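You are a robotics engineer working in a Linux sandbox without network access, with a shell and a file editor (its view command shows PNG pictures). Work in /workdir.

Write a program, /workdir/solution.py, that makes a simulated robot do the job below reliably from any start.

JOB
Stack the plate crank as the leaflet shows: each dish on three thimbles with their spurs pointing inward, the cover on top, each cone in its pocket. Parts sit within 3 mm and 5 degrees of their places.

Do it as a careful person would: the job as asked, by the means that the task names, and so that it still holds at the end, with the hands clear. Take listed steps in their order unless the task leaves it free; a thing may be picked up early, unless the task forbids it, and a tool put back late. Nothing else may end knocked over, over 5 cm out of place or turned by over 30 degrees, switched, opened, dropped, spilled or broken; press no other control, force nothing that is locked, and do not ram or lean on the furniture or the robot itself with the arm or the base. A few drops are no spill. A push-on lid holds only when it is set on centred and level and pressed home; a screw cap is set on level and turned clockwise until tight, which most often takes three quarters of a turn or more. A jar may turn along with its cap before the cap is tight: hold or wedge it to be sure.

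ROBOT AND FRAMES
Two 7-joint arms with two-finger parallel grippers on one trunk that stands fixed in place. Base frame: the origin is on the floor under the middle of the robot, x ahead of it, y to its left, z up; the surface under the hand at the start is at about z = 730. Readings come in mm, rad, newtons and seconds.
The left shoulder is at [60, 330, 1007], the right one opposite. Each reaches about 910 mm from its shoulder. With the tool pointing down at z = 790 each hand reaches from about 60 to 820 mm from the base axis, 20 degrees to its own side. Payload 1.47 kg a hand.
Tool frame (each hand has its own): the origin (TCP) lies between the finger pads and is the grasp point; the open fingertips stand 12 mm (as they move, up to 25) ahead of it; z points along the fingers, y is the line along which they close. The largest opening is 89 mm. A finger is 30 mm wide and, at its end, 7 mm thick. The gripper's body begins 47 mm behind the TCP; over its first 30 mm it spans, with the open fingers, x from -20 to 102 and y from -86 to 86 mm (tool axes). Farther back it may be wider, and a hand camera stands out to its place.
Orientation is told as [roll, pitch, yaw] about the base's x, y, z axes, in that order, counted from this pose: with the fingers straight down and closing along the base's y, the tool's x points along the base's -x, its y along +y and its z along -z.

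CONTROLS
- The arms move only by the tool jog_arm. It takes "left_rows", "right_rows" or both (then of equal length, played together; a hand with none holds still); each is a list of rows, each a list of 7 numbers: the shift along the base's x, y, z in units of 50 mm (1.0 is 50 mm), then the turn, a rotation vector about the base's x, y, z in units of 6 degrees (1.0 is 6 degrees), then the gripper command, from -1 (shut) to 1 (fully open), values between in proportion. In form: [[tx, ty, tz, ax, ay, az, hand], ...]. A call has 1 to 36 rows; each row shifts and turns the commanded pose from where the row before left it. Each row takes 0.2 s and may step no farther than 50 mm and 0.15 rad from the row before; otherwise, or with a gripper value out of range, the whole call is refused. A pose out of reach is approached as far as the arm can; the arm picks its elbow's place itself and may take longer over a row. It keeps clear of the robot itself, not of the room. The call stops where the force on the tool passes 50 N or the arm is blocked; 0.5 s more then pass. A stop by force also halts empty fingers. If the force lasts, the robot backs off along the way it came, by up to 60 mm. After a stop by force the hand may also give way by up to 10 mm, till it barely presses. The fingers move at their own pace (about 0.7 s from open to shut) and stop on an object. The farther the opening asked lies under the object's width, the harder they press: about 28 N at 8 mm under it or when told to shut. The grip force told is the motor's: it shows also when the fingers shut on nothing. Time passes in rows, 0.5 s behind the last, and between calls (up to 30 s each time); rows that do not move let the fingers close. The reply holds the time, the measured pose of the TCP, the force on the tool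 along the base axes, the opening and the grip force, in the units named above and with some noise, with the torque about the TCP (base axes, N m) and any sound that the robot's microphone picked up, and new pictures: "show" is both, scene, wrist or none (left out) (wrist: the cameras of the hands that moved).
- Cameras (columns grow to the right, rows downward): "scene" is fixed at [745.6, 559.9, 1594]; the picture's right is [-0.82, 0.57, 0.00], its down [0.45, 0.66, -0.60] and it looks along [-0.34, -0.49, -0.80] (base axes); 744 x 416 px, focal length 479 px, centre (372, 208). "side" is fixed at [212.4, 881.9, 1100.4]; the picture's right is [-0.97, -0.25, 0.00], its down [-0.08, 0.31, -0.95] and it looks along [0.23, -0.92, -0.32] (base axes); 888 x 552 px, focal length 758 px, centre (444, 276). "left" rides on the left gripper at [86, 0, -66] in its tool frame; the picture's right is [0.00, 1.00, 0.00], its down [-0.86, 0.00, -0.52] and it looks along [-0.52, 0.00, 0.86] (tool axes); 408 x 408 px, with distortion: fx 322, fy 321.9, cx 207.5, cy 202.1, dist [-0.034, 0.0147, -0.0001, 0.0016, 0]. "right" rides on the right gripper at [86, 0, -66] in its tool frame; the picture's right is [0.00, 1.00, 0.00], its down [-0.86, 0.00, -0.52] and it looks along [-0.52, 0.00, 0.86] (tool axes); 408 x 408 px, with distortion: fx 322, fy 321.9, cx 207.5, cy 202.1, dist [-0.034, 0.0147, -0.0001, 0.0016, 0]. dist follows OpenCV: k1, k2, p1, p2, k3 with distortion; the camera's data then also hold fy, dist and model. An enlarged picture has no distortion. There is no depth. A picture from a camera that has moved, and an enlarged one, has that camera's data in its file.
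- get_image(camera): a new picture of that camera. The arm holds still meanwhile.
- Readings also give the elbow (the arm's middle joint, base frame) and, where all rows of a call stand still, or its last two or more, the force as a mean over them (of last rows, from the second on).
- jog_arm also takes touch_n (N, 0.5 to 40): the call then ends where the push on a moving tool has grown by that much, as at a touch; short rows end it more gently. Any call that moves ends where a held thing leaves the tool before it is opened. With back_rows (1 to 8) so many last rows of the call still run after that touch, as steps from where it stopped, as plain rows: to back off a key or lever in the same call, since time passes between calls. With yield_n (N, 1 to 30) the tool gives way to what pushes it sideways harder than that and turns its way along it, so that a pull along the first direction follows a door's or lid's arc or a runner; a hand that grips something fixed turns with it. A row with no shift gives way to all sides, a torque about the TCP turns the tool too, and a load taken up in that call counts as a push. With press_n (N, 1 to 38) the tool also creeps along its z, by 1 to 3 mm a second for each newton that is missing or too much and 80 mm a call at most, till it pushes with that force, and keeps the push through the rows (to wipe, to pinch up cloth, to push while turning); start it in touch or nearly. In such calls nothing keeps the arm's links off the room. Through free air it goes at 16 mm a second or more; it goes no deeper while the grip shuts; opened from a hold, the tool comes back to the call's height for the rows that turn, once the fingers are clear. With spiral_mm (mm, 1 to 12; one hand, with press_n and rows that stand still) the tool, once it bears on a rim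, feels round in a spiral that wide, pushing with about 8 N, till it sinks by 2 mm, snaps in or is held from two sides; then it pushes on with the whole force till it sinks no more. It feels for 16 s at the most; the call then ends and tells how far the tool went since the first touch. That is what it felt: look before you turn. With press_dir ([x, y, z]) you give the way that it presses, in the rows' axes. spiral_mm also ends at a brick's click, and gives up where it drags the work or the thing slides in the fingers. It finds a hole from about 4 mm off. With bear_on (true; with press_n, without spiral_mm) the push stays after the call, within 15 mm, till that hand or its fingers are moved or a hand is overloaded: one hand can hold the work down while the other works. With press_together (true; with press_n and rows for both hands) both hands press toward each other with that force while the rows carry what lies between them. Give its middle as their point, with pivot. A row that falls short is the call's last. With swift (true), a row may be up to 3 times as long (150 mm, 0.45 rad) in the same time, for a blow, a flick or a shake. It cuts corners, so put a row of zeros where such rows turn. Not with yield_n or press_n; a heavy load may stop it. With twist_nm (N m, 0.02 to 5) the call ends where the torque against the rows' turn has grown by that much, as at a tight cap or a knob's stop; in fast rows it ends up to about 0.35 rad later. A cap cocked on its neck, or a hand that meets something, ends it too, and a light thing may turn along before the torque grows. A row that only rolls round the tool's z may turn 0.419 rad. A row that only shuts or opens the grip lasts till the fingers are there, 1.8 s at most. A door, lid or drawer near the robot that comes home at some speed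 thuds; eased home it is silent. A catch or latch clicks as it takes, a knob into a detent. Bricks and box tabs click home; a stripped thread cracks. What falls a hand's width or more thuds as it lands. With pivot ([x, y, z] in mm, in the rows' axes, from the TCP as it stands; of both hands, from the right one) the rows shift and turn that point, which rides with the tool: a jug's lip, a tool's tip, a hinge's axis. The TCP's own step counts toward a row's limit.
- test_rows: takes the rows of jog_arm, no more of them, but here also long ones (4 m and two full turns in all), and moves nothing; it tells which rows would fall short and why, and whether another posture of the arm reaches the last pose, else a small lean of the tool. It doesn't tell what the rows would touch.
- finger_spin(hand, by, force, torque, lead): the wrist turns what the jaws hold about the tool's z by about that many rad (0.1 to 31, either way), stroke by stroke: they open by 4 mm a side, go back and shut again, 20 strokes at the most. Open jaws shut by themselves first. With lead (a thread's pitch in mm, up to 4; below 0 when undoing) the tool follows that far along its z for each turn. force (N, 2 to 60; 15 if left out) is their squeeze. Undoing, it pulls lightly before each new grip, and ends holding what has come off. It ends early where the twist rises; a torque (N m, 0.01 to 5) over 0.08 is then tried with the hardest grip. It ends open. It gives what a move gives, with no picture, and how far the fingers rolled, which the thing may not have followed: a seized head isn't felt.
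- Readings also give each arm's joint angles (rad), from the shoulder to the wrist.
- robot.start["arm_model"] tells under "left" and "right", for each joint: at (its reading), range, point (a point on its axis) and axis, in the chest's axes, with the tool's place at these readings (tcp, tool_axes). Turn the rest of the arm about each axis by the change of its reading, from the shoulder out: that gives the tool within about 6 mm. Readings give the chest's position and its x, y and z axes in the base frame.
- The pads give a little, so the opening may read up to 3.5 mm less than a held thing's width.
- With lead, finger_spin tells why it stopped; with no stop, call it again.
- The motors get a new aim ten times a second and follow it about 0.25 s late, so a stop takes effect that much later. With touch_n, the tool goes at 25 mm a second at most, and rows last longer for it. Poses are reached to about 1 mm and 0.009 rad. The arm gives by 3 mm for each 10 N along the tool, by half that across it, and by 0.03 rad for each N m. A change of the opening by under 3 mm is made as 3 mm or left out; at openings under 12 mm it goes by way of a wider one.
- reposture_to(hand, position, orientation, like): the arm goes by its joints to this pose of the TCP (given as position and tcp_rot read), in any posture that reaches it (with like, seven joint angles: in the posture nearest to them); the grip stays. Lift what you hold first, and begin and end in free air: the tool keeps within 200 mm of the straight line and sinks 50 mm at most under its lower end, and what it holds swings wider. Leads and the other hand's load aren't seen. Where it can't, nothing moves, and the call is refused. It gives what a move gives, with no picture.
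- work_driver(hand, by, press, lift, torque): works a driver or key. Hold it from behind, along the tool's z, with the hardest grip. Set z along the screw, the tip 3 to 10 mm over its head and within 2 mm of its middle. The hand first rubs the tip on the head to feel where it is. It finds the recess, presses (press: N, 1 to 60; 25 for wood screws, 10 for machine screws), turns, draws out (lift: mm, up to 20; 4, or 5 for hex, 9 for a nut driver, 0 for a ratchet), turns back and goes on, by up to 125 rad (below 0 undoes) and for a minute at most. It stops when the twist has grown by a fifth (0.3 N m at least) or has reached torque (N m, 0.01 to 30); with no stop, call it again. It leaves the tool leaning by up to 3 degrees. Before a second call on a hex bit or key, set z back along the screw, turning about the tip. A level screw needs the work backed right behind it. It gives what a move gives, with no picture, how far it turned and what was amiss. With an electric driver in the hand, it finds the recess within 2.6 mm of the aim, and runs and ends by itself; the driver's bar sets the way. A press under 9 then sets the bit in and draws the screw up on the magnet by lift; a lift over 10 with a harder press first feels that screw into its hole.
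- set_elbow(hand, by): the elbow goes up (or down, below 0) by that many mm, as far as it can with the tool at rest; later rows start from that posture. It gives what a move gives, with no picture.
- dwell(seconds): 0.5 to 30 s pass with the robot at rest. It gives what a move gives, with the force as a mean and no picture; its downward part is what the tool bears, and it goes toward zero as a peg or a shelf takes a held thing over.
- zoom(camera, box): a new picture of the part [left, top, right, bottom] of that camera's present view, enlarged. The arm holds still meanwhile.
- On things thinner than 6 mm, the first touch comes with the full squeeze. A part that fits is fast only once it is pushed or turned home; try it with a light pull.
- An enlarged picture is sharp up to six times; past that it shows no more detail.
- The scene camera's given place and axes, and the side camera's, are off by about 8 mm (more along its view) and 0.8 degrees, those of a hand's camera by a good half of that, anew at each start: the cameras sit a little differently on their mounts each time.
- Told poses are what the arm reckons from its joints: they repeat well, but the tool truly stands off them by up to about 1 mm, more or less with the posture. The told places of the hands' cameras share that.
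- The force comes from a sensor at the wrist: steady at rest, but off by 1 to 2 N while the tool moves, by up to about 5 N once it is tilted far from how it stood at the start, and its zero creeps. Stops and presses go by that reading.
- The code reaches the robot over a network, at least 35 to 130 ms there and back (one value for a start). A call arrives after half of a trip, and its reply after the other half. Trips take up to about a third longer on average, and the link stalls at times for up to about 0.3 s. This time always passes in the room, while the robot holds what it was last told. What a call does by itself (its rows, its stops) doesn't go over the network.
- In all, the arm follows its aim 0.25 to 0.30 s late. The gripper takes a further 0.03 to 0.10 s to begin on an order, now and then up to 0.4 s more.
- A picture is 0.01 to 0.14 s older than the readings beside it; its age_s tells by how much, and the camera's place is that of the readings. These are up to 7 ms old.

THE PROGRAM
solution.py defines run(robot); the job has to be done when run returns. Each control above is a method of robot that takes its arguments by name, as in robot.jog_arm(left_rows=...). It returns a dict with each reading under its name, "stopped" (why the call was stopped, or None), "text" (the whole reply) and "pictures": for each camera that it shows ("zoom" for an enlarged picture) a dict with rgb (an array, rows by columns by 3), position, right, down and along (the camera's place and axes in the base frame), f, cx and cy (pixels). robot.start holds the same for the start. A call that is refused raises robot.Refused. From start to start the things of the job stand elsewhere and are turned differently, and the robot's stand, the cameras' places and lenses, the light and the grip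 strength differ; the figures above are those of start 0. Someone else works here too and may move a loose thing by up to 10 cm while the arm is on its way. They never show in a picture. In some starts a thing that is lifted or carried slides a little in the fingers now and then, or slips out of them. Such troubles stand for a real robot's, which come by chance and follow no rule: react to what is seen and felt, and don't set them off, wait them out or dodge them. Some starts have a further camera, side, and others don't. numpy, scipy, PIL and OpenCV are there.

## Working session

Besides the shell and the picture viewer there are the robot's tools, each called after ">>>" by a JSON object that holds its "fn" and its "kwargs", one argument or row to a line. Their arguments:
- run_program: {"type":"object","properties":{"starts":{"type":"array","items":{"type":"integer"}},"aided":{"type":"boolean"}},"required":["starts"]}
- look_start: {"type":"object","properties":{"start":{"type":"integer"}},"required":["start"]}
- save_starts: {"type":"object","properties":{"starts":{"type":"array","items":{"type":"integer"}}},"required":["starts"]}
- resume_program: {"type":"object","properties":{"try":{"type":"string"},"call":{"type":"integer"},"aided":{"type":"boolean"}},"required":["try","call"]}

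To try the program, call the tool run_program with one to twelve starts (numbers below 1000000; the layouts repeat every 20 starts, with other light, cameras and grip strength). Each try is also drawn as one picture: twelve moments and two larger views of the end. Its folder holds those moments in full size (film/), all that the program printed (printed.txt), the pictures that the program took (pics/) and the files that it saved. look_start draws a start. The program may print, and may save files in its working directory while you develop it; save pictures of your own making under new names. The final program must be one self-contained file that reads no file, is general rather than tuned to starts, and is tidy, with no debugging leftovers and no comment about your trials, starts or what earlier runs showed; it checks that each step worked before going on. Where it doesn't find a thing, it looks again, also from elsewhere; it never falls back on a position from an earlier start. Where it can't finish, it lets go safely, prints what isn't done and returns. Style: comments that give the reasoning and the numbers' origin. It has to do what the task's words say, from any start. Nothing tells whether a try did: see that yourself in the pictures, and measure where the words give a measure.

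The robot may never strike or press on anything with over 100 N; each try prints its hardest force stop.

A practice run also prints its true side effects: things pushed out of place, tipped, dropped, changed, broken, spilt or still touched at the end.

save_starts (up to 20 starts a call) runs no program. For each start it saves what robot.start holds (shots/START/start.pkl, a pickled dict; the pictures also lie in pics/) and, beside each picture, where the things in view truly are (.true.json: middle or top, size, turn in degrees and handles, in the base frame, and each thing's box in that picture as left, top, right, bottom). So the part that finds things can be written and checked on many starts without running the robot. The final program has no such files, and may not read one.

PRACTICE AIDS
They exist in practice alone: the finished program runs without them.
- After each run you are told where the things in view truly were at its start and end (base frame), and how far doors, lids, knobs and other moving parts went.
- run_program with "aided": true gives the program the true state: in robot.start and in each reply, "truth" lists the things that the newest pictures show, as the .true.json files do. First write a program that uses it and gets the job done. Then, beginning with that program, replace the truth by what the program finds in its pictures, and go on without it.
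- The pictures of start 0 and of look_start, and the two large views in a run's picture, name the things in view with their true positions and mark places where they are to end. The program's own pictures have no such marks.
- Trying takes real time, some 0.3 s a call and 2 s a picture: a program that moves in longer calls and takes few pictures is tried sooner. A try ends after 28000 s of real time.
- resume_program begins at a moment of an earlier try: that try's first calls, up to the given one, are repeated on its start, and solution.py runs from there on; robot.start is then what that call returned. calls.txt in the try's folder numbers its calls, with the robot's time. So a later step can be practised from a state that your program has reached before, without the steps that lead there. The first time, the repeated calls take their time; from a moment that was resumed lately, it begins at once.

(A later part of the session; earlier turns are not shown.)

```bash
cd /workdir && cat src/30_vision.py src/40_hand.py
```

```text
# ----------------------------------------------------------------------------------------------
# Vision: the parts are as pale as the board, so they are found and measured by their edges
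# ----------------------------------------------------------------------------------------------

def log_colours(rgb):
    """Brightness and two colour contrasts on a log scale, so that shade doesn't weaken edges."""
    red, green, blue = np.moveaxis(np.log(np.asarray(rgb, np.float32) + 25), -1, 0)
    return np.stack([(red + green + blue) / 3, 1.5 * (red - blue), 1.5 * green - 0.75 * (red + blue)], -1)


# The two colour contrasts of the glazes, the cones and the bare ceramic, under neutral light.
TINTS = {'blue': (-0.62, -0.02), 'green': (-0.03, 0.3), 'pink': (0.48, -0.24), 'white': (0.04, 0.0),
         'orange': (1.4, 0.08), 'yellow': (1.2, 0.4), 'purple': (-0.08, -0.36), 'ceramic': (0.33, 0.045)}


def off_colour(tint, colour):
    """Below 1 where a tint passes for the colour; shade and light shift the first contrast more."""
    return norm((tint - TINTS[colour]) / (0.4, 0.18), axis=-1)


def edge_energy(signal):
    """Per pixel: the squared gradient, and the same times cos and sin of twice its direction."""
    gx, gy = (cv2.Sobel(signal, -1, *order, scale=1 / 8) for order in ((1, 0), (0, 1)))
    xx, yy, xy = (np.einsum('ijk,ijk->ij', a, b) for a, b in ((gx, gx), (gy, gy), (gx, gy)))
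    return np.dstack([xx + yy, xx - yy, 2 * xy])


def sample(image, pixels):
    return cv2.remap(image, pixels.astype(np.float32), None, cv2.INTER_LINEAR)


class View:
    """An undistorted picture from a hand's camera, with the tool's pose at that moment."""

    def __init__(self, hand, picture):
        self.hand, self.rgb, self.f = hand, picture['rgb'], picture['f']
        self.centre = np.array([picture['cx'], picture['cy']]) - 0.5
        self.told_tool = camera_pose(picture) @ inv(hand.told_mount)
        # An enlarged picture has pixels to spare: smoothing them brings out faint edges in shade.
        self.blur = max(0.9, 0.65 * self.f / hand.lens['f'])
        self.signal = log_colours(cv2.GaussianBlur(self.rgb.astype(np.float32), (0, 0), self.blur))
        self.energy = edge_energy(self.signal)
        # Usable pixels: not the picture's border, and not the fingers with 1 mm round them.
        self.usable = np.zeros(self.rgb.shape[:2], np.float32)
        self.usable[3:-3, 3:-3] = 1
        for corners in finger_solids(hand.opening):
            points = moved(inv(hand.mount), corners + np.sign(corners - corners.mean(0)) * hand.mount_doubt)
            cv2.fillConvexPoly(self.usable, cv2.convexHull(self.pixels(points).round().astype(np.int32)), 0)
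        # Most pixels lie on no edge, so the median tells what noise and wood grain give.
        self.faint = 2 * np.median(self.energy[self.usable > 0, 0]) + (0.003 / self.blur) ** 2

    @property
    def camera(self):
        return pose(self.hand.offset) @ self.told_tool @ self.hand.mount

    def pixels(self, points):
        """Where points that are given in the camera's own frame show."""
        return self.f * points[..., :2] / np.maximum(points[..., 2:], 1) + self.centre

    def project(self, points):
        return self.pixels(moved(inv(self.camera), points))

    def shows(self, points):
        return sample(self.usable, self.project(np.atleast_2d(points))[None])[0] > 0.99

    def tint(self, points):
        """The two colour contrasts at these points, less the camera's colour cast."""
        return sample(self.signal, self.project(points))[..., 1:] - self.hand.cast


def camera_pose(picture):
    axes = np.array([picture['right'], picture['down'], picture['along']], float).T
    return pose(picture['position'], Rotation.from_matrix(axes).as_matrix())


class Edges:
    """What a view shows across the predicted edges of some things, up to `reach` mm either way."""

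    def __init__(self, view, things, others, reach):
        camera = view.camera
        eye = camera[:3, 3]
        rows = []
        for thing in things:
            shape = thing.shape
            shown = shape.seen_from(moved(inv(thing.pose), eye))
            points = moved(thing.pose, shape.points[shown])
            keep = view.shows(points) if len(points) else np.zeros(0, bool)
            for other in (*things, *others):
                if other is not thing and keep.any():
                    into = inv(other.pose)
                    keep[keep] = ~other.shape.hides(moved(into, points[keep]), moved(into, eye))
            rows.append(np.c_[points, shape.tangents[shown] @ thing.pose[:3, :3].T, shape.lengths[shown]][keep])
        rows = np.vstack(rows)
        self.count = len(rows)
        if not self.count:
            return
        self.points = rows[:, :3]
        local = moved(inv(camera), self.points)
        pixels = view.pixels(local)
        along = view.project(self.points + 0.1 * rows[:, 3:6]) - pixels
        self.pixel = local[:, 2] / view.f                               # mm a pixel
        self.slack = local[:, 2] / 250                                  # the arm's angles are off by 0.2 degrees
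        self.lengths = rows[:, 6] * norm(along, axis=1) * self.pixel / 0.1      # as foreshortened
        along /= norm(along, axis=1)[:, None] + 1e-9
        across = np.c_[-along[:, 1], along[:, 0]]
        # How far each edge moves across itself (mm) as the thing, or else the camera, moves.
        slope = np.c_[across, -np.sum(across * local[:, :2], 1) / local[:, 2]]
        self.slope = slope @ camera[:3, :3].T
        self.by_camera = -np.c_[slope, np.cross(local, slope)]
        self.half = int(max(2, reach / self.pixel.mean())) + 2
        steps = np.arange(-self.half, self.half + 1)
        lines = pixels[:, None] + steps[None, :, None] * across[:, None]
        energy = sum(sample(view.energy, lines + k * view.blur * along[:, None]) for k in (-1, 0, 1)) / 3
        total, cos, sin = np.moveaxis(energy, -1, 0)
        aligned = cos * (across[:, :1] ** 2 - across[:, 1:] ** 2) + sin * 2 * across[:, :1] * across[:, 1:]
        rise = np.sqrt(np.maximum(total + aligned, 0) / 2)
        before, here, after = rise[:, :-2], rise[:, 1:-1], rise[:, 2:]
        peak = (here > before) & (here >= after) & (sample(view.usable, lines[:, 1:-1]) > 0.99)
        # Strength: near 1 for a clear edge that runs the right way, 0 for one 30 degrees off.
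        self.strength = peak * np.maximum((2 * aligned - total) / (total + view.faint), 0)[:, 1:-1]
        self.offsets = (steps[1:-1] + peak * 0.5 * (before - after) / (before - 2 * here + after - 1e-9)) \
            * self.pixel[:, None]

    def by_motion(self, origin):
        return np.c_[self.slope, np.cross(self.points - origin, self.slope)]

    def support(self, shifts, width):
        """The matched length of edge for each column of shifts (mm), with a tolerance of `width`."""
        spread = max(1.0, width / self.pixel.mean())
        table = cv2.dilate(self.strength.astype(np.float32), np.ones((1, 1 + 2 * int(spread / 2 + 0.5))))
        table = np.pad(cv2.GaussianBlur(table, (2 * int(2 * spread) + 1, 1), spread / 2), ((0, 0), (1, 1)))
        index = np.clip(np.rint(shifts / self.pixel[:, None]).astype(int) + self.half, 0, 2 * self.half)
        return self.lengths @ np.take_along_axis(table, index, 1)

    def nearest(self, width):
        """For each edge sample the offset (mm) and the weight of the likeliest edge near it."""
        merit = self.strength * np.exp(-0.5 * (self.offsets / np.maximum(width, self.slack[:, None])) ** 2)
        rows, best = np.arange(self.count), merit.argmax(1)
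        return self.offsets[rows, best], merit[rows, best]


def doubt(across, height, tilt, yaw):
    """Standard deviations of a pose in the base frame's axes, from mm and degrees."""
    return np.r_[across, across, height, np.radians([tilt, tilt, yaw])]


SCATTER = np.random.default_rng(0).uniform(-1, 1, (1500, 6)) * (np.arange(1500) > 0)[:, None]


def fit(things, views, spread, others=(), reach=5.0, axes=np.eye(3), calibrate=False):
    """Moves the things, as one rigid body, until their edges lie on those in the views.

    `spread` tells how well their present pose is known (see doubt), along `axes`; `others` may
    hide them. With `calibrate` the camera's mount is corrected as well. Returns the share of
    the visible edges that are matched, and their length in mm.
    """
    prior = things[0].pose
    frame = np.kron(np.eye(2), axes)
    hand = views[0].hand

    def look(width):
        return [e for e in (Edges(view, things, others, width) for view in views) if e.count]

    def move(step):
        motion = nudged(things[0].pose, step) @ inv(things[0].pose)
        for thing in things:
            thing.pose = motion @ thing.pose

    # Parallel edges lie as little as 5 mm apart, so first try many poses at once, for the whole
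    # pattern of edges; only then is each edge drawn to its nearest match.
    edges = look(1.5 * reach)
    if edges and not calibrate:
        slopes = [e.by_motion(prior[:3, 3]) for e in edges]
        box = np.minimum(2 * spread, np.r_[[reach] * 3, [min(0.35, reach / things[0].shape.half.max())] * 3])
        best = np.zeros(6)
        for scale in (1.0, 0.35):
            trials = best + (SCATTER * box * scale) @ frame.T
            best = trials[np.argmax(sum(e.support(s @ trials.T, reach * scale / 4) for e, s in zip(edges, slopes)))]
        move(best)
    widths = [reach / k for k in (1, 1, 1.5, 2, 3, 5, 8)] if calibrate else [reach / 4, reach / 6]
    for width in [max(w, 0.5) for w in widths] + [0.5, 0.5]:
        edges = look(2.5 * width)
        if not edges:
            return 0.0, 0.0
        slopes = np.vstack([np.c_[e.by_motion(things[0].pose[:3, 3]) @ frame, e.by_camera] for e in edges])
        offsets, merits = np.hstack([e.nearest(width) for e in edges])
        lengths, slack = np.hstack([(e.lengths, e.slack) for e in edges])
        # Every 5 mm of edge counts as one reading, the better the nearer it is to the camera.
        weights = merits * lengths / 5 / (0.7 * slack) ** 2
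        strayed = np.r_[frame.T @ step_between(prior, things[0].pose),
                        calibrate * step_between(np.eye(4), inv(hand.told_mount) @ hand.mount)]
        stiffness = np.r_[spread, doubt(5, 10, 0.5, 0.5) * (1 if calibrate else 1e-5)] ** -2.0
        step = np.zeros(12)
        for _ in range(4):
            robust = weights / (1 + ((slopes @ step - offsets) / np.maximum(width, slack)) ** 2)
            step = np.linalg.solve(slopes.T @ (slopes * robust[:, None]) + np.diag(stiffness),
                                   slopes.T @ (robust * offsets) - stiffness * strayed)
        move(frame @ step[:6])
        if calibrate:
            hand.mount = hand.mount @ nudged(np.eye(4), step[6:])
    return merits @ lengths / lengths.sum(), lengths.sum()


class Plan:
    """Views redrawn as seen from straight above, one layer for each height, and merged.

    An edge falls on the same cell in all views only in the layer of its true height, so a part's
    outline can be searched for anywhere by shifting and adding layers.
    """

    def __init__(self, views, xs, ys, cell):
        self.views, self.cell, self.layers = views, cell, {}
        self.grid = np.stack(np.meshgrid(np.arange(*xs, cell), np.arange(*ys, cell)), -1)

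    def redrawn(self, z):
        for view in self.views:
            pixels = view.project(np.dstack([self.grid, np.full(self.grid.shape[:2], z)]))
            usable = cv2.erode(np.uint8(sample(view.usable, pixels) > 0.99), np.ones((3, 3)))
            if usable.any():
                blur = max(0.3, 0.4 * self.cell * view.f / (view.camera[2, 3] - z))
                yield sample(cv2.GaussianBlur(view.signal, (0, 0), blur), pixels), usable

    def layer(self, z):
        """cos and sin of twice the edges' direction, scaled by how clear they are."""
        if z not in self.layers:
            field, count = np.zeros(self.grid.shape, np.float32), np.zeros(self.grid.shape[:2], np.float32)
            for signal, usable in self.redrawn(z):
                energy = edge_energy(signal)
                field += energy[..., 1:] * (usable / (energy[..., 0] + 0.015 ** 2))[..., None]
                count += usable
            field = cv2.GaussianBlur(field / np.maximum(count, 1)[..., None], (0, 0), 0.7)
            self.layers[z] = field[..., 0] - 1j * field[..., 1]
        return self.layers[z]

    def tinted(self, z, colours):
        """The cells that show one of these colours at height z, or lie within 6 mm of one that does."""
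        points = np.dstack([self.grid, np.full(self.grid.shape[:2], z)])
        found = np.zeros(self.grid.shape[:2], np.uint8)
        for view in self.views:
            tint, usable = view.tint(points), sample(view.usable, view.project(points)) > 0.99
            for colour in colours:
                found |= usable & (off_colour(tint, colour) < 1)
        return cv2.dilate(cv2.erode(found, np.ones((2, 2))), np.ones((2 * int(6 / self.cell) + 1,) * 2)) > 0

    def search(self, kind, rests, yaws, count, ground):
        """The `count` best poses for a thing that rests in one of the given ways, best first.

        `ground` gives the height that it would rest on, for all cells or for each; nan rules one out.
        """
        shape, size = SHAPES[kind], self.grid.shape[:2]
        pad = int(shape.radius / self.cell) + 1
        padded = [cv2.getOptimalDFTSize(n + pad) for n in size]
        spectra = {}
        best, which, tried = np.full(size, -1.0, np.float32), np.zeros(size, int), []
        ground = np.broadcast_to(ground, size)
        for rest, level in itertools.product(rests, np.unique(ground[np.isfinite(ground)])):
            rest = lifted(rest, level)
            shown = shape.seen_from(moved(inv(rest), moved(rest, shape.middle) + (0, 0, 400)))
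            shown = shown[np.abs(shape.tangents[shown] @ rest[2, :3]) < 0.5]
            heights = 4 * np.rint(moved(rest, shape.points[shown])[:, 2] / 4)
            for yaw in yaws:
                at = flat(yaw=yaw) @ rest
                cells = np.rint(moved(at, shape.points[shown])[:, :2] / self.cell).astype(int)
                tangents = shape.tangents[shown] @ at[:2, :3].T
                votes = -shape.lengths[shown] * np.exp(2j * np.arctan2(tangents[:, 1], tangents[:, 0]))
                total = 0
                for z in np.unique(heights):
                    if z not in spectra:
                        spectra[z] = fft2(self.layer(z), padded)
                    stamp, here = np.zeros(padded, np.complex64), heights == z
                    np.add.at(stamp, (-cells[here, 1] % padded[0], -cells[here, 0] % padded[1]), votes[here])
                    total = total + spectra[z] * fft2(stamp)
                score = ifft2(total).real[:size[0], :size[1]] / shape.lengths[shown].sum()
                score[ground != level] = -1
                which[score > best] = len(tried)
                best = np.maximum(best, score)
                tried.append(at)
        peaks = np.argwhere((best == cv2.dilate(best, np.ones((9, 9)))) & (best > 0))
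        peaks = sorted(map(tuple, peaks), key=lambda p: -best[p])[:count]
        return [(best[p], pose((*self.grid[p], 0)) @ tried[which[p]]) for p in peaks]


# ----------------------------------------------------------------------------------------------
# Moving a hand
# ----------------------------------------------------------------------------------------------

DOWN = np.diag([-1.0, 1.0, -1.0])       # the tool's axes at zero roll, pitch and yaw
OPEN = 89.0


class Trouble(Exception):
    """A step didn't work; the message says what was seen or felt."""


def tool_pose(at, yaw, lean=(0.0, 0.0, 0.0)):
    """Fingers down, turned by yaw about the vertical, then tipped by the rotation vector `lean`."""
    return pose(at, turn_by(lean) @ about('z', yaw) @ DOWN)


def yaw_and_lean(tool):
    axis = np.cross(-UP, tool[:3, 2])
    lean = axis * np.arctan2(norm(axis), -tool[2, 2]) / (norm(axis) + 1e-12)
    return yaw_of(turn_by(-lean) @ tool[:3, :3] @ DOWN), lean


class Hand:
    def __init__(self, robot, side):
        self.robot, self.side = robot, side
        self.sign = 1 if side == 'left' else -1
        start = robot.start
        self.shoulder = np.add(start['chest position'], start['arm_model'][side]['point'][1])
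        self.offset = np.zeros(3)       # added to told positions, so that both arms agree on the base
        self.cast = np.zeros(2)         # of its camera's colours
        self.command = 1.0              # the gripper's
        self.read(start)
        self.lens = start['pictures'][side]
        self.told_mount = inv(self.pose) @ camera_pose(self.lens)
        self.mount, self.mount_doubt = self.told_mount, 4.0

    def read(self, reply):
        def own(name):
            return reply[f'{self.side}_{name}']
        turn = Rotation.from_euler('xyz', own('tcp_rot')).as_matrix() @ DOWN
        self.pose = pose(self.offset + own('position'), turn)
        self.opening, self.force = own('opening'), np.array(own('wrist_force'))
        self.last_joint = np.degrees(own('joint angles')[6])
        return reply['stopped']

    def shift(self, by):
        self.offset = self.offset + by
        self.pose = pose(by) @ self.pose

    def bearing(self, at):
        return heading(at[:2] - self.shoulder[:2])

    def twist(self, tool):
        """The last joint's angle, near enough: 0 with the camera on the side away from the shoulder."""
        return wrap(yaw_and_lean(tool)[0] - self.bearing(tool[:3, 3]) - 180)

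    def stretch(self, tool):
        """From the shoulder to the wrist's bend, which lies 247 mm behind the TCP and 76 mm aside."""
        x, y, z = moved(inv(tool), self.shoulder)
        return np.hypot(np.hypot(x, y) - 76, z + 247)

    def strain(self, tool):
        """How awkward a pose is for the arm: 0 for an easy one, infinite for one not to be tried."""
        twist, stretch = abs(self.twist(tool)), self.stretch(tool)
        lean = np.degrees(norm(yaw_and_lean(tool)[1]))
        # The last joint ends at 175 degrees, and the straight arm measures 649 mm.
        if twist > 152 or stretch > 635 or lean > 66:
            return np.inf
        return (max(0, twist - 90) / 50) ** 2 + (max(0, stretch - 540) / 70) ** 2 + (lean / 30) ** 2

    def path(self, start, goal, shares):
        """Poses on the straight way between two, never turning through the last joint's stop."""
        a, b = (np.r_[tool[:3, 3], self.twist(tool), yaw_and_lean(tool)[1]] for tool in (start, goal))
        if start is self.pose:
            # Close to the stop, only the joint's own reading tells which side of it the hand is on.
            a[3] = self.sign * self.last_joint + wrap(a[3] - self.sign * self.last_joint)
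        states = [a + (b - a) * share for share in shares]
        return [tool_pose(s[:3], s[3] + self.bearing(s) + 180, s[4:]) for s in states]

    def rows(self, goals, stride=45.0, turn=0.14):
        rows = []
        for start, goal in zip([self.pose] + goals, goals):
            def steps(shares):
                path = self.path(start, goal, shares)
                return np.array([step_between(*pair) for pair in zip(path, path[1:])])

            shift = norm(goal[:3, 3] - start[:3, 3])
            angle = 16 * norm(steps(np.linspace(0, 1, 17))[:, 3:], axis=1).max()
            # The arm counts a pose as reached within 1 mm, but after a short last step of 3 mm (or
            # one degree) it ends within 0.2 mm.
            last = 1 / max(shift / min(3, stride), np.degrees(angle), 1)
            count = int(np.ceil(max(shift / stride, angle / turn) * (1 - last))) if last < 0.5 else 0
            shares = np.r_[np.linspace(0, 1 - last, count + 1), 1]
            rows += [[*step[:3] / 50, *np.degrees(step[3:]) / 6, self.command] for step in steps(shares)]
        return np.array(rows).tolist()

    def jog(self, rows, **options):
        for first in range(0, len(rows), 36):
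            stopped = self.read(self.robot.jog_arm(**{f'{self.side}_rows': rows[first:first + 36]}, **options))
            if stopped:
                return stopped
        return None

    def can_follow(self, goals):
        reply = self.robot.test_rows(**{f'{self.side}_rows': self.rows(goals, 500, 0.8)[:36]})
        return not reply.get(f'{self.side} hand would fall short')

    def move(self, goal, opening=None, exact=True):
        """A move through free air; the fingers go to `opening` on the way."""
        if opening is not None:
            self.set_command(opening)
        stopped = self.jog(self.rows([goal]))
        miss = step_between(self.pose, goal)
        if stopped or exact and (norm(miss[:3]) > 4 or norm(miss[3:]) > 0.04):
            raise Trouble(f'the {self.side} hand ended {norm(miss[:3]):.0f} mm from its goal'
                          f' ({stopped or "out of reach"})')

    def feel(self, goal, newtons, stride):
        """A slow move that ends at a touch; returns whether there was one."""
        return bool(self.jog(self.rows([goal], stride), touch_n=newtons))

    def set_command(self, opening):
        self.command = float(np.clip((opening + 0.6) / 44.8 - 1, -1, 1))     # a line through the readings

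    def fingers(self, opening):
        self.set_command(opening)
        self.jog([[0.0] * 6 + [self.command]])

    def facing(self, point, distance, yaw, tip=0.0):
        """The tool pose that has the point in mid picture; tipped by 31 degrees, it looks straight down."""
        turn = about('z', yaw) @ DOWN @ about('y', tip)
        return pose(point - turn @ moved(self.told_mount, (0, 0, distance)), turn)

    def look(self, points=None, margin=8.0):
        """A view of these points and `margin` mm round them, or the camera's whole view."""
        box = [0, 0, 408, 408]
        if points is not None:
            local = moved(inv(self.pose @ self.mount), points)
            depth = np.maximum(local[:, 2:], 30)
            lens = self.lens
            pixels = lens['f'] * local[:, :2] / depth + (lens['cx'], lens['cy'])
            low, high = np.clip(pixels.min(0), 0, 408), np.clip(pixels.max(0), 0, 408)
            # Enlarging past four times adds blur and grain rather than detail.
            half = int(np.clip((high - low).max() / 2 + margin * lens['f'] / depth.mean(), 51, 204))
            u, v = np.clip((low + high) / 2, half, 408 - half).astype(int).tolist()
            box = [u - half, v - half, u + half, v + half]
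        return View(self, self.robot.zoom(camera=self.side, box=box)['pictures']['zoom'])
```

```bash
cd /workdir && cat src/50_bench.py src/60_grasps.py
```

```text
# ----------------------------------------------------------------------------------------------
# What lies where
# ----------------------------------------------------------------------------------------------

DISHES = ('blue', 'green', 'pink', 'white')     # from the bottom up, as in the leaflet's steps
CONES = ('orange', 'yellow', 'purple')          # from left to right, seen from the rack's side
WORK_AREA = (170, 820), (-700, 560)             # the part of the table that the hands can reach
UPRIGHT = [np.eye(4)]

# How to search for each kind: the cell's size (mm), the yaws to try, how many the kit has, their
# colours, and the least share of matched edges that counts as a find.
Search = collections.namedtuple('Search', 'cell yaws count colours share')
SEARCHES = {'dish': Search(2.5, [0], 4, DISHES, 0.45),
            'cover': Search(2.5, range(0, 120, 5), 1, (), 0.3),
            'cone': Search(1.5, range(0, 360, 15), 3, CONES, 0.15),
            'thimble': Search(1.5, range(0, 360, 15), 12, (), 0.24)}


def colour_of(thing, views):
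    """The nearest of the colours that this kind comes in, or None if it looks like none of them."""
    patch = moved(thing.pose, ring(25, 5) if thing.kind == 'dish' else ring(3, 15))
    tints = [np.median(view.tint(patch[None])[0], axis=0) for view in views if view.shows(patch).all()]
    if not tints:
        return None
    off = {colour: off_colour(np.median(tints, axis=0), colour) for colour in SEARCHES[thing.kind].colours}
    return min(off, key=off.get) if min(off.values()) < 1.5 else None


def find_one(kind, views, area, yaws, level, reach):
    """The best match for a large thing that lies level."""
    found = []
    for _, at in Plan(views, *area, 4.0).search(kind, UPRIGHT, yaws, 3, level):
        thing = Thing(kind, at)
        share, length = fit([thing], views, doubt(reach, 0.05, 0.02, 3), reach=reach)
        found.append((share * min(1, length / 500), thing))
    return max(found, key=lambda pair: pair[0], default=(0, None))


class Bench:
    """The things on the table."""

    def __init__(self):
        self.table = Thing('table', flat(z=TABLE_Z))
        self.board = self.leaflet = self.base = None
        self.stacked, self.loose = [], []

    @property
    def stack(self):
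        return [self.base] + self.stacked

    def standing(self, but=None):
        """All that stands on the table and the board, and may hide a part."""
        return [t for t in (self.leaflet, *self.stack, *self.loose) if t is not None and t is not but]

    def move_stack(self, base_pose):
        motion = base_pose @ inv(self.base.pose)
        for thing in self.stack:
            thing.pose = motion @ thing.pose

    def inside_board(self, points):
        """How far within the board's outline these points lie, seen from above."""
        local = (points[..., :2] - self.board.pose[:2, 3]) @ self.board.pose[:2, :2]
        return (self.board.shape.half[:2] - np.abs(local)).min(-1)

    def level(self, points):
        return np.where(self.inside_board(points) > 0, BOARD_Z, TABLE_Z)

    def settle(self, thing):
        """Stands a part level where it has to be so; returns how well its pose is then known."""
        yaw = 0.01 if thing.kind == 'dish' else 8
        small = thing.kind in ('thimble', 'cone')
        if tilt_of(thing.pose) < 8 and (small or self.inside_board(thing.corners).min() > -15):
            thing.pose = flat(*thing.pose[:2, 3], self.level(thing.pose[:3, 3]), yaw_of(thing.pose))
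            return doubt(3, 0.7, 0.3, yaw)
        return doubt(3, 3, 4, yaw)          # a dish or the cover may tip over the board's edge

    def gaps(self, shape, at, but=None):
        things = [t for t in (self.table, self.board, *self.standing(but)) if t is not None]
        return np.array([gap_between(shape, at, t.shape, t.pose) for t in things])

    def take_stock(self, views, area):
        """Finds the loose parts in this area afresh; the large ones first, as they rule out the rest."""
        (x0, x1), (y0, y1) = area
        self.loose = [t for t in self.loose if not (x0 < t.pose[0, 3] < x1 and y0 < t.pose[1, 3] < y1)]
        plans = {}
        for kind, how in SEARCHES.items():
            known = [t for t in self.stacked + self.loose if t.kind == kind]
            missing, colours = how.count - len(known), set(how.colours) - {t.colour for t in known}
            if missing <= 0:
                continue
            if how.cell not in plans:
                plans[how.cell] = Plan(views, (x0 - 50, x1 + 50), (y0 - 50, y1 + 50), how.cell)
            plan = plans[how.cell]
            ground = self.level(plan.grid)
            for thing in (self.leaflet, self.base):
                outline = np.rint((thing.corners[:, :2] - plan.grid[0, 0]) / plan.cell).astype(np.int32)
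                cv2.fillConvexPoly(ground, cv2.convexHull(outline), np.nan)
            if kind == 'cone':
                ground[~plan.tinted(BOARD_Z + 8, colours)] = np.nan
            found = []
            for _, at in plan.search(kind, UPRIGHT, how.yaws, 2 * missing + 8, ground):
                thing = Thing(kind, at)
                if not self.overlaps(thing):
                    near = [t for t in self.standing() if apart(t.pose, at) < 150]
                    share, length = fit([thing], views, self.settle(thing), near, 2.5 * how.cell)
                    found.append((share * min(1, length / 100), thing))
            for share, thing in sorted(found, key=lambda pair: -pair[0]):
                thing.colour = colour_of(thing, views) if how.colours else None
                if (missing and share > how.share and not self.overlaps(thing)
                        and (thing.colour in colours or not how.colours)):
                    self.loose.append(thing)
                    colours.discard(thing.colour)
                    missing -= 1

    def overlaps(self, thing):
        return any(gap_between(thing.shape, thing.pose, t.shape, t.pose) < -2.5 for t in self.standing(thing))

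    def free_spots(self, thing, near):
        """Level poses on the board where a hand has room round this part, the nearest first."""
        spots = moved(self.board.pose, [(x, y, 0) for x in range(-125, 126, 25) for y in range(-400, 401, 25)])
        spots = spots[self.inside_board(spots) > thing.shape.half[:2].max() + 10]
        room = np.min([norm(spots[:, None, :2] - t.corners[::3, :2], axis=2).min(1) - 45 * (t is self.base)
                       for t in self.standing(thing)], axis=0) - thing.shape.half[:2].max()
        room[norm(spots[:, :2] - self.base.middle[:2], axis=1) < 150] = -100
        order = np.argsort(norm(spots[:, :2] - near[:2], axis=1) + 10 * np.maximum(0, 50 - room))
        return [flat(*spots[k, :2], BOARD_Z) for k in order if room[k] > 10]


# ----------------------------------------------------------------------------------------------
# Choosing a grasp that suits both the place where a part lies and the place where it goes
# ----------------------------------------------------------------------------------------------

# tool: the tool's pose in the part's frame; width: what the jaws then hold; opening: before that.
Grasp = collections.namedtuple('Grasp', 'cost tool width opening')
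Move = collections.namedtuple('Move', 'hand grasp start goal')


def grasps(point, azimuth, width, play, floor, top, leans, slides=(0,), cost=0.0):
    """Level jaws on an upright line through `point`, with the camera toward `azimuth`.

    The fingers reach down to the height `floor` and the gripped faces end at `top`. The hand may
    lean about the jaws' line, and the part may sit `slide` mm off the middle of the 31 mm pads.
    """
    for lean, slide in itertools.product(leans, slides):
        turn = about('z', azimuth + 180) @ DOWN @ about('y', lean)
        height = floor + 15.5 * abs(turn[2, 0]) + slide * turn[2, 0]
        if top - height >= 4:
            lost = (height - floor) / (top - floor)
            yield Grasp(cost + 3 * lost + abs(slide) / 20, pose((*point, height) - turn @ (slide, 0, 25), turn),
                        width, width + 2 * play)


def all_grasps():
    table = collections.defaultdict(list)
    # A thimble: the tips stay 3 mm above the spur. With the spur about 60 degrees to one side, the
    # camera sees both it and the peg below; past 120 degrees the thimble hides it.
    for azimuth in range(-120, 121, 15):
        table['thimble'] += grasps((0, 0), azimuth, 22, 7, SPUR_TOP + 3, 29, (0, -15, 15, -30, 30),
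                                   cost=((abs(azimuth) - 60) / 50) ** 2)
    # A dish is wider than the jaws open, so they pinch its wall. The flat inner pad meets it with
    # its edges, 37 mm from the middle, and the outer one at 45 mm.
    for azimuth in (-90, 90):
        table['dish'] += grasps((41, 0), azimuth, 8, 8, 7.5, 16.5, (0, -10, 10))
    for azimuth in range(0, 360, 15):
        table['cover'] += grasps((0, 0), azimuth, 24, 8, 10.5, 25, (0, -15, 15))
    # A cone: by its foot, of which 9.5 mm stand out of the pocket. One pad lies on a slanted side
    # (17.4 degrees) and the other on the far corner, or both lie on the parallel sides.
    leans, slides = (0, -8, 8, -15, 15, -22, 22, -30, 30), (0, -5, 5, -9, 9)
    for half_turn in (0, 180):
        for side in (-1, 1):
            table['cone'] += grasps((4.9, -side), half_turn + 17.4 * side, 21, 5, 7.5, 15.5, leans, slides)
        table['cone'] += grasps((0, 0), half_turn + 90, 16, 5, 7.5, 15.5, leans, slides)
    return table


GRASPS = all_grasps()
# Turns about its own axis that leave a part as it is: where it lies, and in its place. A dish's
# grip (its +x side) has to come down between two columns, which stand at 60, 180 and 300 degrees.
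ALIKE = {'dish': range(0, 360, 15)}
ALIKE_IN_PLACE = {'dish': (0, 120, 240), 'cover': (0, 120, 240)}


def crowding(bench, tool, opening, but):
    """How tight it is for a hand that comes straight down to this pose; infinite if it can't."""
    shape = hand_shape(round(opening))
    # Heights are known better than outlines, so 1 mm will do underneath, and 4 mm to the sides.
    gaps = bench.gaps(shape, lifted(tool, 3), but)
    for height in (20, 45, 80):
        if gaps.min() >= 4:
            gaps = np.minimum(gaps, bench.gaps(shape, lifted(tool, height), but))
    return np.sum((np.maximum(0, 14 - gaps) / 6) ** 2) if gaps.min() >= 4 else np.inf


def choose_move(bench, hands, thing, goals, shunned=()):
    """The easiest way to take a part to one of the goals with one grasp, or None.

    `hands` pairs each hand with a cost of using it; `shunned` are tool poses that have failed.
    """
    starts = [thing.pose @ flat(yaw=yaw) for yaw in ALIKE.get(thing.kind, [0])]
    options = []
    for (hand, cost), grasp in itertools.product(hands, GRASPS[thing.kind]):
        takes = [(hand.strain(start @ grasp.tool), k) for k, start in enumerate(starts)]
        takes = [take for take in takes if take[0] < np.inf]
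        puts = [(hand.strain(goal @ grasp.tool), k) for k, goal in enumerate(goals if takes else ())]
        options += [(cost + grasp.cost + a + b, Move(hand, grasp, starts[i], goals[k]))
                    for (a, i), (b, k) in itertools.product(takes, puts) if b < np.inf]
    options.sort(key=lambda option: option[0])
    known = {}

    def tightness(at, grasp):
        key = id(at), id(grasp)
        if key not in known:
            tool = at @ grasp.tool
            repeats = sum(np.all(np.abs(step_between(tool, bad)) < doubt(12, 12, 10, 20)) for bad in shunned)
            known[key] = crowding(bench, tool, grasp.opening, thing) + 2 * repeats
        return known[key]

    # The room round the hand is slow to work out, so only for options that may still win.
    for _ in range(12):
        best, least = None, np.inf
        for k, (cost, move) in enumerate(options):
            if cost >= least:
                break
            cost += tightness(move.goal, move.grasp)
            if cost < least and cost + tightness(move.start, move.grasp) < least:
                best, least = k, cost + tightness(move.start, move.grasp)
        if best is None:
            return None
        move = options.pop(best)[1]
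        take, put = move.start @ move.grasp.tool, move.goal @ move.grasp.tool
        if move.hand.can_follow([lifted(take, 100), take, lifted(take, 100), lifted(put, 60), put]):
            return move
        options = [(cost, other) for cost, other in options
                   if other.hand is not move.hand or other.grasp is not move.grasp or other.goal is not move.goal]
    return None
```

```bash
cd /workdir && cat src/70_job.py dev/debug.py
```

```text
# ----------------------------------------------------------------------------------------------
# The job
# ----------------------------------------------------------------------------------------------

HOVER = 45.0        # parts and places are looked at from this height over the final pose
# How far a part goes down in touch with others: a peg, the columns round a dish, a pocket.
TRAVEL_IN = {'thimble': 9.0, 'dish': 30.0, 'cover': 9.0, 'cone': 6.0}


def leaflet_steps():
    """Each part in the leaflet's order, with its place in the base's frame."""
    for tier, colour in enumerate(DISHES):
        z = PLATE_TOP + tier * TIER
        for x, y, _ in COLUMNS:
            yield Thing('thimble', flat(x, y, z, heading((-x, -y))))
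        yield Thing('dish', flat(z=z + SPUR_TOP), colour)
    yield Thing('cover', flat(z=PLATE_TOP + len(DISHES) * TIER))
    for (x, y, _), colour in zip(POCKETS, CONES):
        yield Thing('cone', flat(x, y, PLATE_TOP), colour)


def best_fit(thing, starts, views, spread, others, reach, axes=np.eye(3)):
    """Fits from each start and keeps the best; the first is the likeliest and wins near ties."""
    results = []
    for k, start in enumerate(starts):
        trial = thing.at(start)
        share, length = fit([trial], views, spread, others, reach, axes)
        results.append((share * min(1, length / 60) + 0.02 * (k == 0), trial.pose))
    share, thing.pose = max(results, key=lambda result: result[0])
    return share


class Job:
    def __init__(self, robot):
        self.right, self.left = Hand(robot, 'right'), Hand(robot, 'left')
        self.hand = self.left           # the one at work; the other one waits at its own side
        self.bench = Bench()
        self.held = None                # the part in the hand, with its pose in the tool frame
        self.width = 0.0                # of the held part between the jaws
        self.shunned = []

    # ---- Getting about ----

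    def travel(self, goal, opening=None, exact=True):
        """Up, across and down, crossing as low as keeps hand and load 20 mm from everything."""
        hand = self.hand
        bodies = [(hand_shape(round(max(hand.opening, opening or 0))), np.eye(4))]
        if self.held:
            bodies.append((self.held.shape, self.held.pose))
        lowest = max(hand.pose[2, 3], goal[2, 3])
        for height in lowest + np.arange(0, 300, 25) if self.bench.base else [lowest]:
            up, over = lifted(hand.pose, height - hand.pose[2, 3]), lifted(goal, height - goal[2, 3])
            count = 2 + int(apart(up, over) / 25 + abs(hand.twist(up) - hand.twist(over)) / 15)
            if not self.bench.base or all(self.bench.gaps(shape, tool @ at).min() >= 20 for shape, at in bodies
                                          for tool in hand.path(up, over, np.linspace(0, 1, count))):
                break
        if up[2, 3] > hand.pose[2, 3] + 3:
            hand.move(up, exact=False)
        if over[2, 3] > goal[2, 3] + 3:
            hand.move(over, opening, exact)
        hand.move(goal, opening, exact)

    def park(self):
        at = np.array([350.0, 470.0 * self.hand.sign, 1000.0])
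        if norm(self.hand.pose[:3, 3] - at) > 30:
            self.travel(tool_pose(at, self.hand.bearing(at) + 180), exact=False)

    def use(self, hand):
        if hand is not self.hand:
            self.park()
            self.hand = hand

    def look_down(self, x, y, height=350.0):
        self.travel(self.hand.facing((x, y, BOARD_Z), height, 180, 31), None if self.held else OPEN, exact=False)
        return self.hand.look()

    # ---- Finding things ----

    def sweep(self, hand, shift=0.0):
        """Views from 350 mm, 440 mm wide: most of this hand's side of the table shows in two or more."""
        self.use(hand)
        ys = (-40, -260, -480) if hand is self.right else (370, 150)
        return [self.look_down(x + shift / 2, y + shift)
                for k, y in enumerate(ys) for x in (370, 600)[::-1 if k % 2 else 1]]

    def calibrate(self):
        """Ties this hand and its camera to the base: by one touch, and by views from four sides."""
        hand, base = self.hand, self.bench.base
        middle = base.pose[:3, 3]
        plate = tool_pose(middle + (0, 0, PLATE_TOP + fingertips(0)), hand.bearing(middle) + 60)
        self.travel(lifted(plate, 60), 0)
        hand.move(lifted(plate, 10))
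        touched = hand.feel(lifted(plate, -8), 3, 1.5)
        error = plate[2, 3] - hand.pose[2, 3]
        hand.move(lifted(plate, 60))
        if not touched or abs(error) > 4:
            raise Trouble('the base is not where it was seen')
        hand.shift((0, 0, error))
        views = []
        for twist, distance in ((-140, 270), (-60, 210), (60, 270), (140, 210)):
            tool = hand.facing(moved(base.pose, (20, 0, PLATE_TOP)), distance, hand.bearing(middle) + 180 + twist)
            self.travel(tool, OPEN, exact=False)
            views.append(hand.look())
        seen = base.at(base.pose)
        fit([seen], views, doubt(15, 0.05, 0.05, 4), reach=12, calibrate=True)
        if min(fit([seen.at(seen.pose)], [view], doubt(0.5, 0.5, 0.1, 0.2), reach=1)[0] for view in views) < 0.4:
            hand.mount = hand.told_mount
            raise Trouble('the views of the base disagree')
        hand.mount_doubt = 1.0
        rack = moved(seen.pose, [[(98, y, 21) for y in range(-60, 61, 5)]])
        hand.cast = hand.cast + np.median(np.vstack([view.tint(rack)[0] for view in views]), 0) - TINTS['ceramic']
        # Each arm's told positions are up to about 1 mm off; the second one adopts the first one's.
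        if hand is self.left and apart(seen.pose, base.pose) < 5:
            hand.shift(base.pose[:3, 3] - seen.pose[:3, 3])
        else:
            base.pose = flat(*seen.pose[:2, 3], BOARD_Z, yaw_of(seen.pose))

    def find_base(self, views):
        """Before calibration the camera may be 15 mm off along its view, hence three heights."""
        share, base = max((find_one('base', views, WORK_AREA, range(0, 360, 5), BOARD_Z + dz, 8)
                           for dz in (0, -12, 12)), key=lambda found: found[0])
        if share < 0.3:
            raise Trouble("the base doesn't show")
        found = flat(*base.pose[:2, 3], BOARD_Z, yaw_of(base.pose))
        self.bench.base = self.bench.base or base
        self.bench.move_stack(found)

    def survey(self):
        bench, views = self.bench, []
        for hand in (self.right, self.left):
            for shift in (0, 60, -60):
                own = self.sweep(hand, shift)
                try:
                    if hand is self.right or shift:
                        self.find_base(own)
                    self.calibrate()
                    break
                except Trouble as trouble:
                    print(f'Looking again: {trouble}.')
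            else:
                raise Trouble("the base can't be found")
            views += own
            if hand is self.right:
                y = bench.base.pose[1, 3]
                self.travel(hand.facing((750, y - 90, 860), 420, hand.bearing((500, y)) - 35, -12), exact=False)
                facing_leaflet = hand.look()
        share, bench.board = find_one('board', views, WORK_AREA, np.arange(-9, 9.1, 0.75), TABLE_Z, 8)
        if share < 0.3:
            raise Trouble("the board doesn't show")
        _, bench.leaflet = find_one('leaflet', [facing_leaflet], ((500, 1050), (-450, 350)), np.arange(-15, 15.1, 1.5),
                                    TABLE_Z, 15)
        bench.take_stock(views, WORK_AREA)

    def look_round(self, point):
        """A part isn't where it was: it may have been moved by 100 mm, or have fallen near here."""
        x, y = np.clip(point[0], 320, 620), point[1]
        views = [self.look_down(x + dx, y + dy, 330) for dx, dy in ((-40, -70), (60, 0), (-40, 70))]
        self.bench.take_stock(views, ((point[0] - 150, point[0] + 150), (y - 150, y + 150)))

    def next_part(self, wanted):
        """Of several alike, the nearest to the stack goes first, while the stack is still low."""
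        for shift in (0, 70, -70, None):
            parts = [t for t in self.bench.loose if (t.kind, t.colour) == (wanted.kind, wanted.colour)]
            if parts:
                return min(parts, key=lambda t: apart(t.pose, self.bench.base.pose))
            if shift is not None:
                self.bench.take_stock(self.sweep(self.right, shift) + self.sweep(self.left, shift), WORK_AREA)
        raise Missing(f'no {wanted} can be found')

    def sight(self, thing):
        """Measures a loose part from close by. Its turn may have been misjudged from afar."""
        views = [self.hand.look(thing.corners, 14)]
        spread = self.bench.settle(thing)
        yaws = range(0, 360, 20) if thing.kind in ('thimble', 'cone') else [0]
        share = best_fit(thing, [thing.pose @ flat(yaw=yaw) for yaw in yaws], views, spread,
                         self.bench.standing(thing), 6)
        if share < 0.35:
            self.bench.loose.remove(thing)
            self.look_round(thing.pose[:3, 3])
            raise Trouble(f"the {thing} isn't where it was seen")

    def measure_stack(self, view, others):
        """The base's pose as this view has it, which takes out the arm's error in this posture."""
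        stack = [thing.at(thing.pose) for thing in self.bench.stack]
        share, length = fit(stack, [view], doubt(1.2, 0.7, 0.05, 0.4), others, 3)
        if share < 0.3 or length < 60:
            x, y = self.bench.base.pose[:2, 3]
            self.find_base([self.look_down(min(x, 600), y + dy) for dy in (-60, 60)])
            raise Trouble("the stack isn't where it was seen")
        return stack

    # ---- Handling parts ----

    def plan(self, thing, goals):
        hands = [(hand, 0.0 if hand is self.hand else 0.7) for hand in (self.right, self.left)]
        return choose_move(self.bench, hands, thing, goals, self.shunned)

    def plan_with_stop(self, thing, goals):
        """Straight to a goal if one grasp serves both ends; else to a free spot from which one does."""
        move = self.plan(thing, goals)
        if move:
            return move, True
        between = (thing.pose[:3, 3] + self.bench.base.pose[:3, 3]) / 2
        self.bench.loose.remove(thing)
        try:
            for spot in self.bench.free_spots(thing, between)[:40:8]:
                stops = [spot @ flat(yaw=yaw) for yaw in range(0, 360, 30)]
                for _ in range(4):
                    move = self.plan(thing, stops)
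                    if not move:
                        break
                    if self.plan(thing.at(move.goal), goals):
                        return move, False
                    stops = [stop for stop in stops if abs(wrap(yaw_of(stop) - yaw_of(move.goal))) > 35]
        finally:
            self.bench.loose.append(thing)
        raise Missing(f'the hands have no way to take the {thing}')

    def take(self, thing, goals):
        """Picks the part up; returns the pose to take it to, and whether that is its place."""
        for _ in range(4):
            move, direct = self.plan_with_stop(thing, goals)
            self.use(move.hand)
            hand, grasp, thing.pose = move.hand, move.grasp, move.start
            self.travel(lifted(thing.pose @ grasp.tool, HOVER), grasp.opening)
            self.sight(thing)
            tool = thing.pose @ grasp.tool
            if (np.all(np.abs(step_between(move.start, thing.pose)) < doubt(5, 5, 6, 10))
                    and crowding(self.bench, tool, grasp.opening, thing) < np.inf):
                break
        else:
            raise Trouble(f"the {thing} doesn't show the same way twice")
        self.shunned.append(tool)
        hand.move(lifted(tool, HOVER - 8))
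        if hand.feel(tool, 5, 3) and hand.pose[2, 3] > tool[2, 3] + 1.5:
            raise Trouble(f'the fingers met something {hand.pose[2, 3] - tool[2, 3]:.0f} mm above the {thing}')
        hand.fingers(0)
        self.width = grasp.width
        if not self.gripping():
            width = hand.opening
            hand.fingers(grasp.opening)
            raise Trouble(f'the jaws closed to {width:.0f} mm on the {thing}')
        self.shunned.pop()
        self.bench.loose.remove(thing)
        self.held = thing.at(inv(grasp.tool))
        hand.move(lifted(hand.pose, 25))
        return move.goal, direct

    def gripping(self):
        """The pads give, so the opening may read up to 3.5 mm under the part's width."""
        return -4.5 < self.hand.opening - self.width < 3

    def measure_held(self, view):
        """Where the part sits in the fingers now: it may have shifted in them since it was taken."""
        tool = view.camera @ inv(self.hand.mount)
        thing = self.held.at(tool @ self.held.pose)
        spin = 0.01 if thing.kind == 'dish' else 4
        spread = np.r_[2, 1, 1, np.radians([2, 2.5, spin])]
        share = best_fit(thing, [thing.pose], [view], spread, (), 3, tool[:3, :3])
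        # A slide keeps to the plane of the pads.
        slid = thing.at(thing.pose)
        starts = [tool @ pose((x, 0, z + 15), about('y', angle)) @ pose((0, 0, -15)) @ self.held.pose
                  for x, z, angle in itertools.product((0, -6, 6), (0, 6), (0, -12, 12))]
        if best_fit(slid, starts, [view], spread * (2, 1, 4, 1, 3, 2), (), 5, tool[:3, :3]) > share + 0.08:
            thing.pose = slid.pose
            share = best_fit(thing, [thing.pose], [view], spread, (), 2, tool[:3, :3])
        if share < 0.3:
            raise Trouble(f"the {thing} doesn't show properly in the fingers")
        self.held.pose = inv(tool) @ thing.pose
        return thing

    def aim(self, goal, on_stack):
        """From above the goal, measures part and stack in one view; returns the goal and the tool's pose."""
        hand = self.hand
        place = inv(self.bench.base.pose) @ goal
        tool = goal @ inv(self.held.pose)
        for _ in range(4):
            above = lifted(tool, HOVER)
            if apart(above, hand.pose) < 25:
                hand.move(above)
            else:
                self.travel(above)
            view = hand.look(np.vstack([moved(hand.pose, self.held.corners), self.held.at(goal).corners]), 22)
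            thing = self.measure_held(view)
            if on_stack:
                goal = self.measure_stack(view, [thing])[0].pose @ place
            if thing.kind == 'dish':
                goal = goal @ flat(yaw=wrap(yaw_of(thing.pose) - yaw_of(goal)))
            before, tool = tool, goal @ inv(self.held.pose)
            if crowding(self.bench, tool, self.width + 8, None) == np.inf:
                raise Trouble(f'the {thing} has shifted too far in the fingers')
            if np.all(np.abs(step_between(before, tool)) < doubt(4, 4, 4, 6)):
                return goal, tool
        raise Trouble(f'the {self.held} keeps shifting in the fingers')

    def put(self, goal, on_stack):
        """Lowers the held part till it is felt to rest at the right height, and lets go."""
        hand, kind = self.hand, self.held.kind
        for _ in range(3):
            seat, tool = self.aim(goal, on_stack)
            hand.move(lifted(tool, TRAVEL_IN[kind] + 6))
            hand.feel(lifted(tool, -2.5), 3, 1.5)
            proud = hand.pose[2, 3] - tool[2, 3]
            if not self.gripping():
                raise Trouble(f'the {self.held} left the fingers')
            if proud < 1.5 or not on_stack:
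                break
            print(f'The {self.held} stopped {proud:.1f} mm above its seat; aiming again.')
        else:
            raise Trouble(f"the {self.held} won't go home")
        thing = self.held.at(seat)
        self.bench.loose.append(thing)
        self.held = None
        hand.fingers(self.width + 10)
        hand.move(lifted(hand.pose, HOVER))
        return thing

    def check(self, thing, place):
        """Looks whether the part has stayed in its place, within 60 % of the 3 mm and 5 degrees allowed."""
        view = self.hand.look(thing.corners, 25)
        stack = self.measure_stack(view, [thing])
        goal = stack[0].pose @ place
        spin = 0.01 if thing.kind == 'dish' else 4
        share = best_fit(thing, [goal], [view], doubt(1.5, 0.8, 1.5, spin), stack, 3)
        error = step_between(goal, thing.pose)
        if share < 0.3 or norm(error[:3]) > 1.8 or np.degrees(norm(error[3:])) > 3:
            raise Trouble(f'the {thing} sits {norm(error[:3]):.1f} mm and {np.degrees(norm(error[3:])):.1f}'
                          f' degrees off its place (edges matched: {share:.0%})')
        self.bench.loose.remove(thing)
        self.bench.stacked.append(thing.at(self.bench.base.pose @ place))

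    def recover(self):
        """Ends with an empty hand clear of things: what it still holds is set down on the board."""
        hand = self.hand
        fell = hand.pose[:3, 3]
        if hand.pose[2, 3] < 980:
            hand.move(lifted(hand.pose, HOVER), exact=False)
        if self.held and self.gripping():
            shape = hand_shape(round(self.width + 10))
            stops = [spot @ flat(yaw=yaw) for spot in self.bench.free_spots(self.held, fell)[:30:3]
                     for yaw in range(0, 360, 30)]
            stop = min(stops, key=lambda at: hand.strain(at @ inv(self.held.pose)) + apart(at, hand.pose) / 200)
            self.put(stop, False)
        elif self.held:
            self.held = None
            self.look_round(fell)

    def do_step(self, wanted):
        for _ in range(8):
            try:
                thing = self.next_part(wanted)
                goals = [self.bench.base.pose @ wanted.pose @ flat(yaw=yaw)
                         for yaw in ALIKE_IN_PLACE.get(wanted.kind, [0])]
                goal, direct = self.take(thing, goals)
                place = inv(self.bench.base.pose) @ goal
                thing = self.put(goal, direct)
                if direct:
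                    self.check(thing, place)
                    return
            except Trouble as trouble:
                print(f'Trying again: {trouble}.')
                self.recover()
        raise Missing(f"the {wanted} didn't get into its place")


class Missing(Exception):
    """The job can't go on."""


def run(robot):
    job = Job(robot)
    steps = list(leaflet_steps())
    try:
        job.survey()
        for step in steps:
            job.do_step(step)
        print('The crank is stacked.')
    except (Trouble, Missing, robot.Refused) as reason:
        print(f'Stopping: {reason}. Not done:', ', '.join(map(str, steps[len(job.bench.stacked):])))
    job.park()

# ======== development hooks ========
import pickle, sys, time, builtins
_LOG=[]; _VIEWS=[]; _T=[0.0]; _TRUTH=[None]; _N=[0]; _OUT=[]
def _d(*a): _OUT.append(f'[{_N[0]} {_T[0]:.0f}s] '+' '.join(str(x) for x in a))
_print=print
def print(*a): _print(f'[{_N[0]}]',*a); _d('!!',*a)
def _ps(T): return f'({T[0,3]:.1f},{T[1,3]:.1f},{T[2,3]:.1f}) y{yaw_of(T):.1f} t{tilt_of(T):.1f}'
def _st(s): return f'd({s[0]:.1f},{s[1]:.1f},{s[2]:.1f}|'+','.join(f'{a:.1f}' for a in np.degrees(s[3:]))+')'
class _Robot:
    def __init__(s,r): s._r=r; s.start=r.start; s.Refused=r.Refused
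    def __getattr__(s,n):
        f=getattr(s._r,n)
        def g(**k):
            r=f(**k); _N[0]+=1; _T[0]=r.get('time_s',_T[0])
            if r.get('truth'): _TRUTH[0]=r['truth']
            if r.get('stopped') and 'touch_n' not in k: _d('STOP',r['text'][:300].replace('\n',' '))
            for key in r:
                if 'sound' in key or 'heard' in key: _d('SOUND',key,r[key])
                if 'fall short' in key: _d('short',str(r[key])[:170])
            return r
        return g
def _wrap(cls,name,after):
    f=getattr(cls,name) if cls else globals()[name]
    def g(*a,**k):
        t=time.process_time(); r=f(*a,**k); after(r,time.process_time()-t,*a,**k); return r
    setattr(cls,name,g) if cls else globals().__setitem__(name,g)
def _look(v,t,h,*a,**k):
    v.n=len(_VIEWS); _VIEWS.append(dict(call=_N[0],f=v.f,centre=v.centre,told_tool=v.told_tool,opening=h.opening,side=h.side,mount=h.mount,told_mount=h.told_mount,offset=h.offset,cast=h.cast,truth=_TRUTH[0]))
_wrap(Hand,'look',_look)
def _bf(r,t,thing,starts,views,spread,others,*a,**k):
    who=sys._getframe(2).f_code.co_name; _d(' ',who,f'v{views[0].n}',thing,f'q{r:.2f}',_ps(thing.pose),_st(step_between(starts[0],thing.pose)),f'{t:.1f}s')
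    _LOG.append((who,views[0].n,r,[(thing.kind,thing.pose)],[(o.kind,o.pose) for o in others],starts[0]))
_wrap(None,'best_fit',_bf)
_fit=fit
def fit(things,views,spread,others=(),*a,**k):
    p=things[0].pose; r=_fit(things,views,spread,others,*a,**k); who=sys._getframe(1).f_code.co_name
    if who in('measure_stack','calibrate','<genexpr>','find_one','take_stock'):
        if who!='take_stock' or r[0]>.14: _d(' ',who,f'v{views[0].n}',things[0],f'q{r[0]:.2f} L{r[1]:.0f}',_ps(things[0].pose),_st(step_between(p,things[0].pose)))
        if who=='measure_stack': _LOG.append((who,views[0].n,r[0],[(o.kind,o.pose) for o in things],[(o.kind,o.pose) for o in others],p))
    return r
_wrap(Hand,'feel',lambda r,t,h,goal,n,s,**k:_d('  feel',r,_st(step_between(goal,h.pose)),h.force,h.opening))
_wrap(Hand,'fingers',lambda r,t,h,o:_d('  fingers',o,h.opening,h.force))
def _plan(m,t,job,thing,goals,*a):
    if m: _d('plan',thing,_ps(thing.pose),m.hand.side,f'cost {m.grasp.cost:.1f} w{m.grasp.width} az{wrap(yaw_and_lean(m.grasp.tool)[0]-180):.0f} lean{np.degrees(np.arcsin(m.grasp.tool[2,0])):.0f} at{m.grasp.tool[:3,3].round()} tw {m.hand.twist(m.start@m.grasp.tool):.0f}/{m.hand.twist(m.goal@m.grasp.tool):.0f} {t:.1f}s')
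    else: _d('plan',thing,_ps(thing.pose),'NONE',f'{t:.1f}s')
_wrap(Job,'plan',_plan)
_wrap(Bench,'take_stock',lambda r,t,b,*a:_d('stock',f'{t:.0f}s',', '.join(f'{x} {x.pose[:3,3].round()}'+(f' t{tilt_of(x.pose):.0f}' if tilt_of(x.pose)>2 else '') for x in b.loose)))
_JOB=[]
_wrap(Job,'__init__',lambda r,t,j,*a:_JOB.append(j))
_run=run
def run(robot):
    try: _run(_Robot(robot))
    finally:
        j=_JOB[0]; open('debug.txt','w').write('\n'.join(_OUT)+'\n')
        pickle.dump(dict(log=_LOG,views=_VIEWS,things=[(t.kind,t.colour,t.pose) for t in [j.bench.board]+j.bench.standing() if t]),open('debug.pkl','wb'))
```

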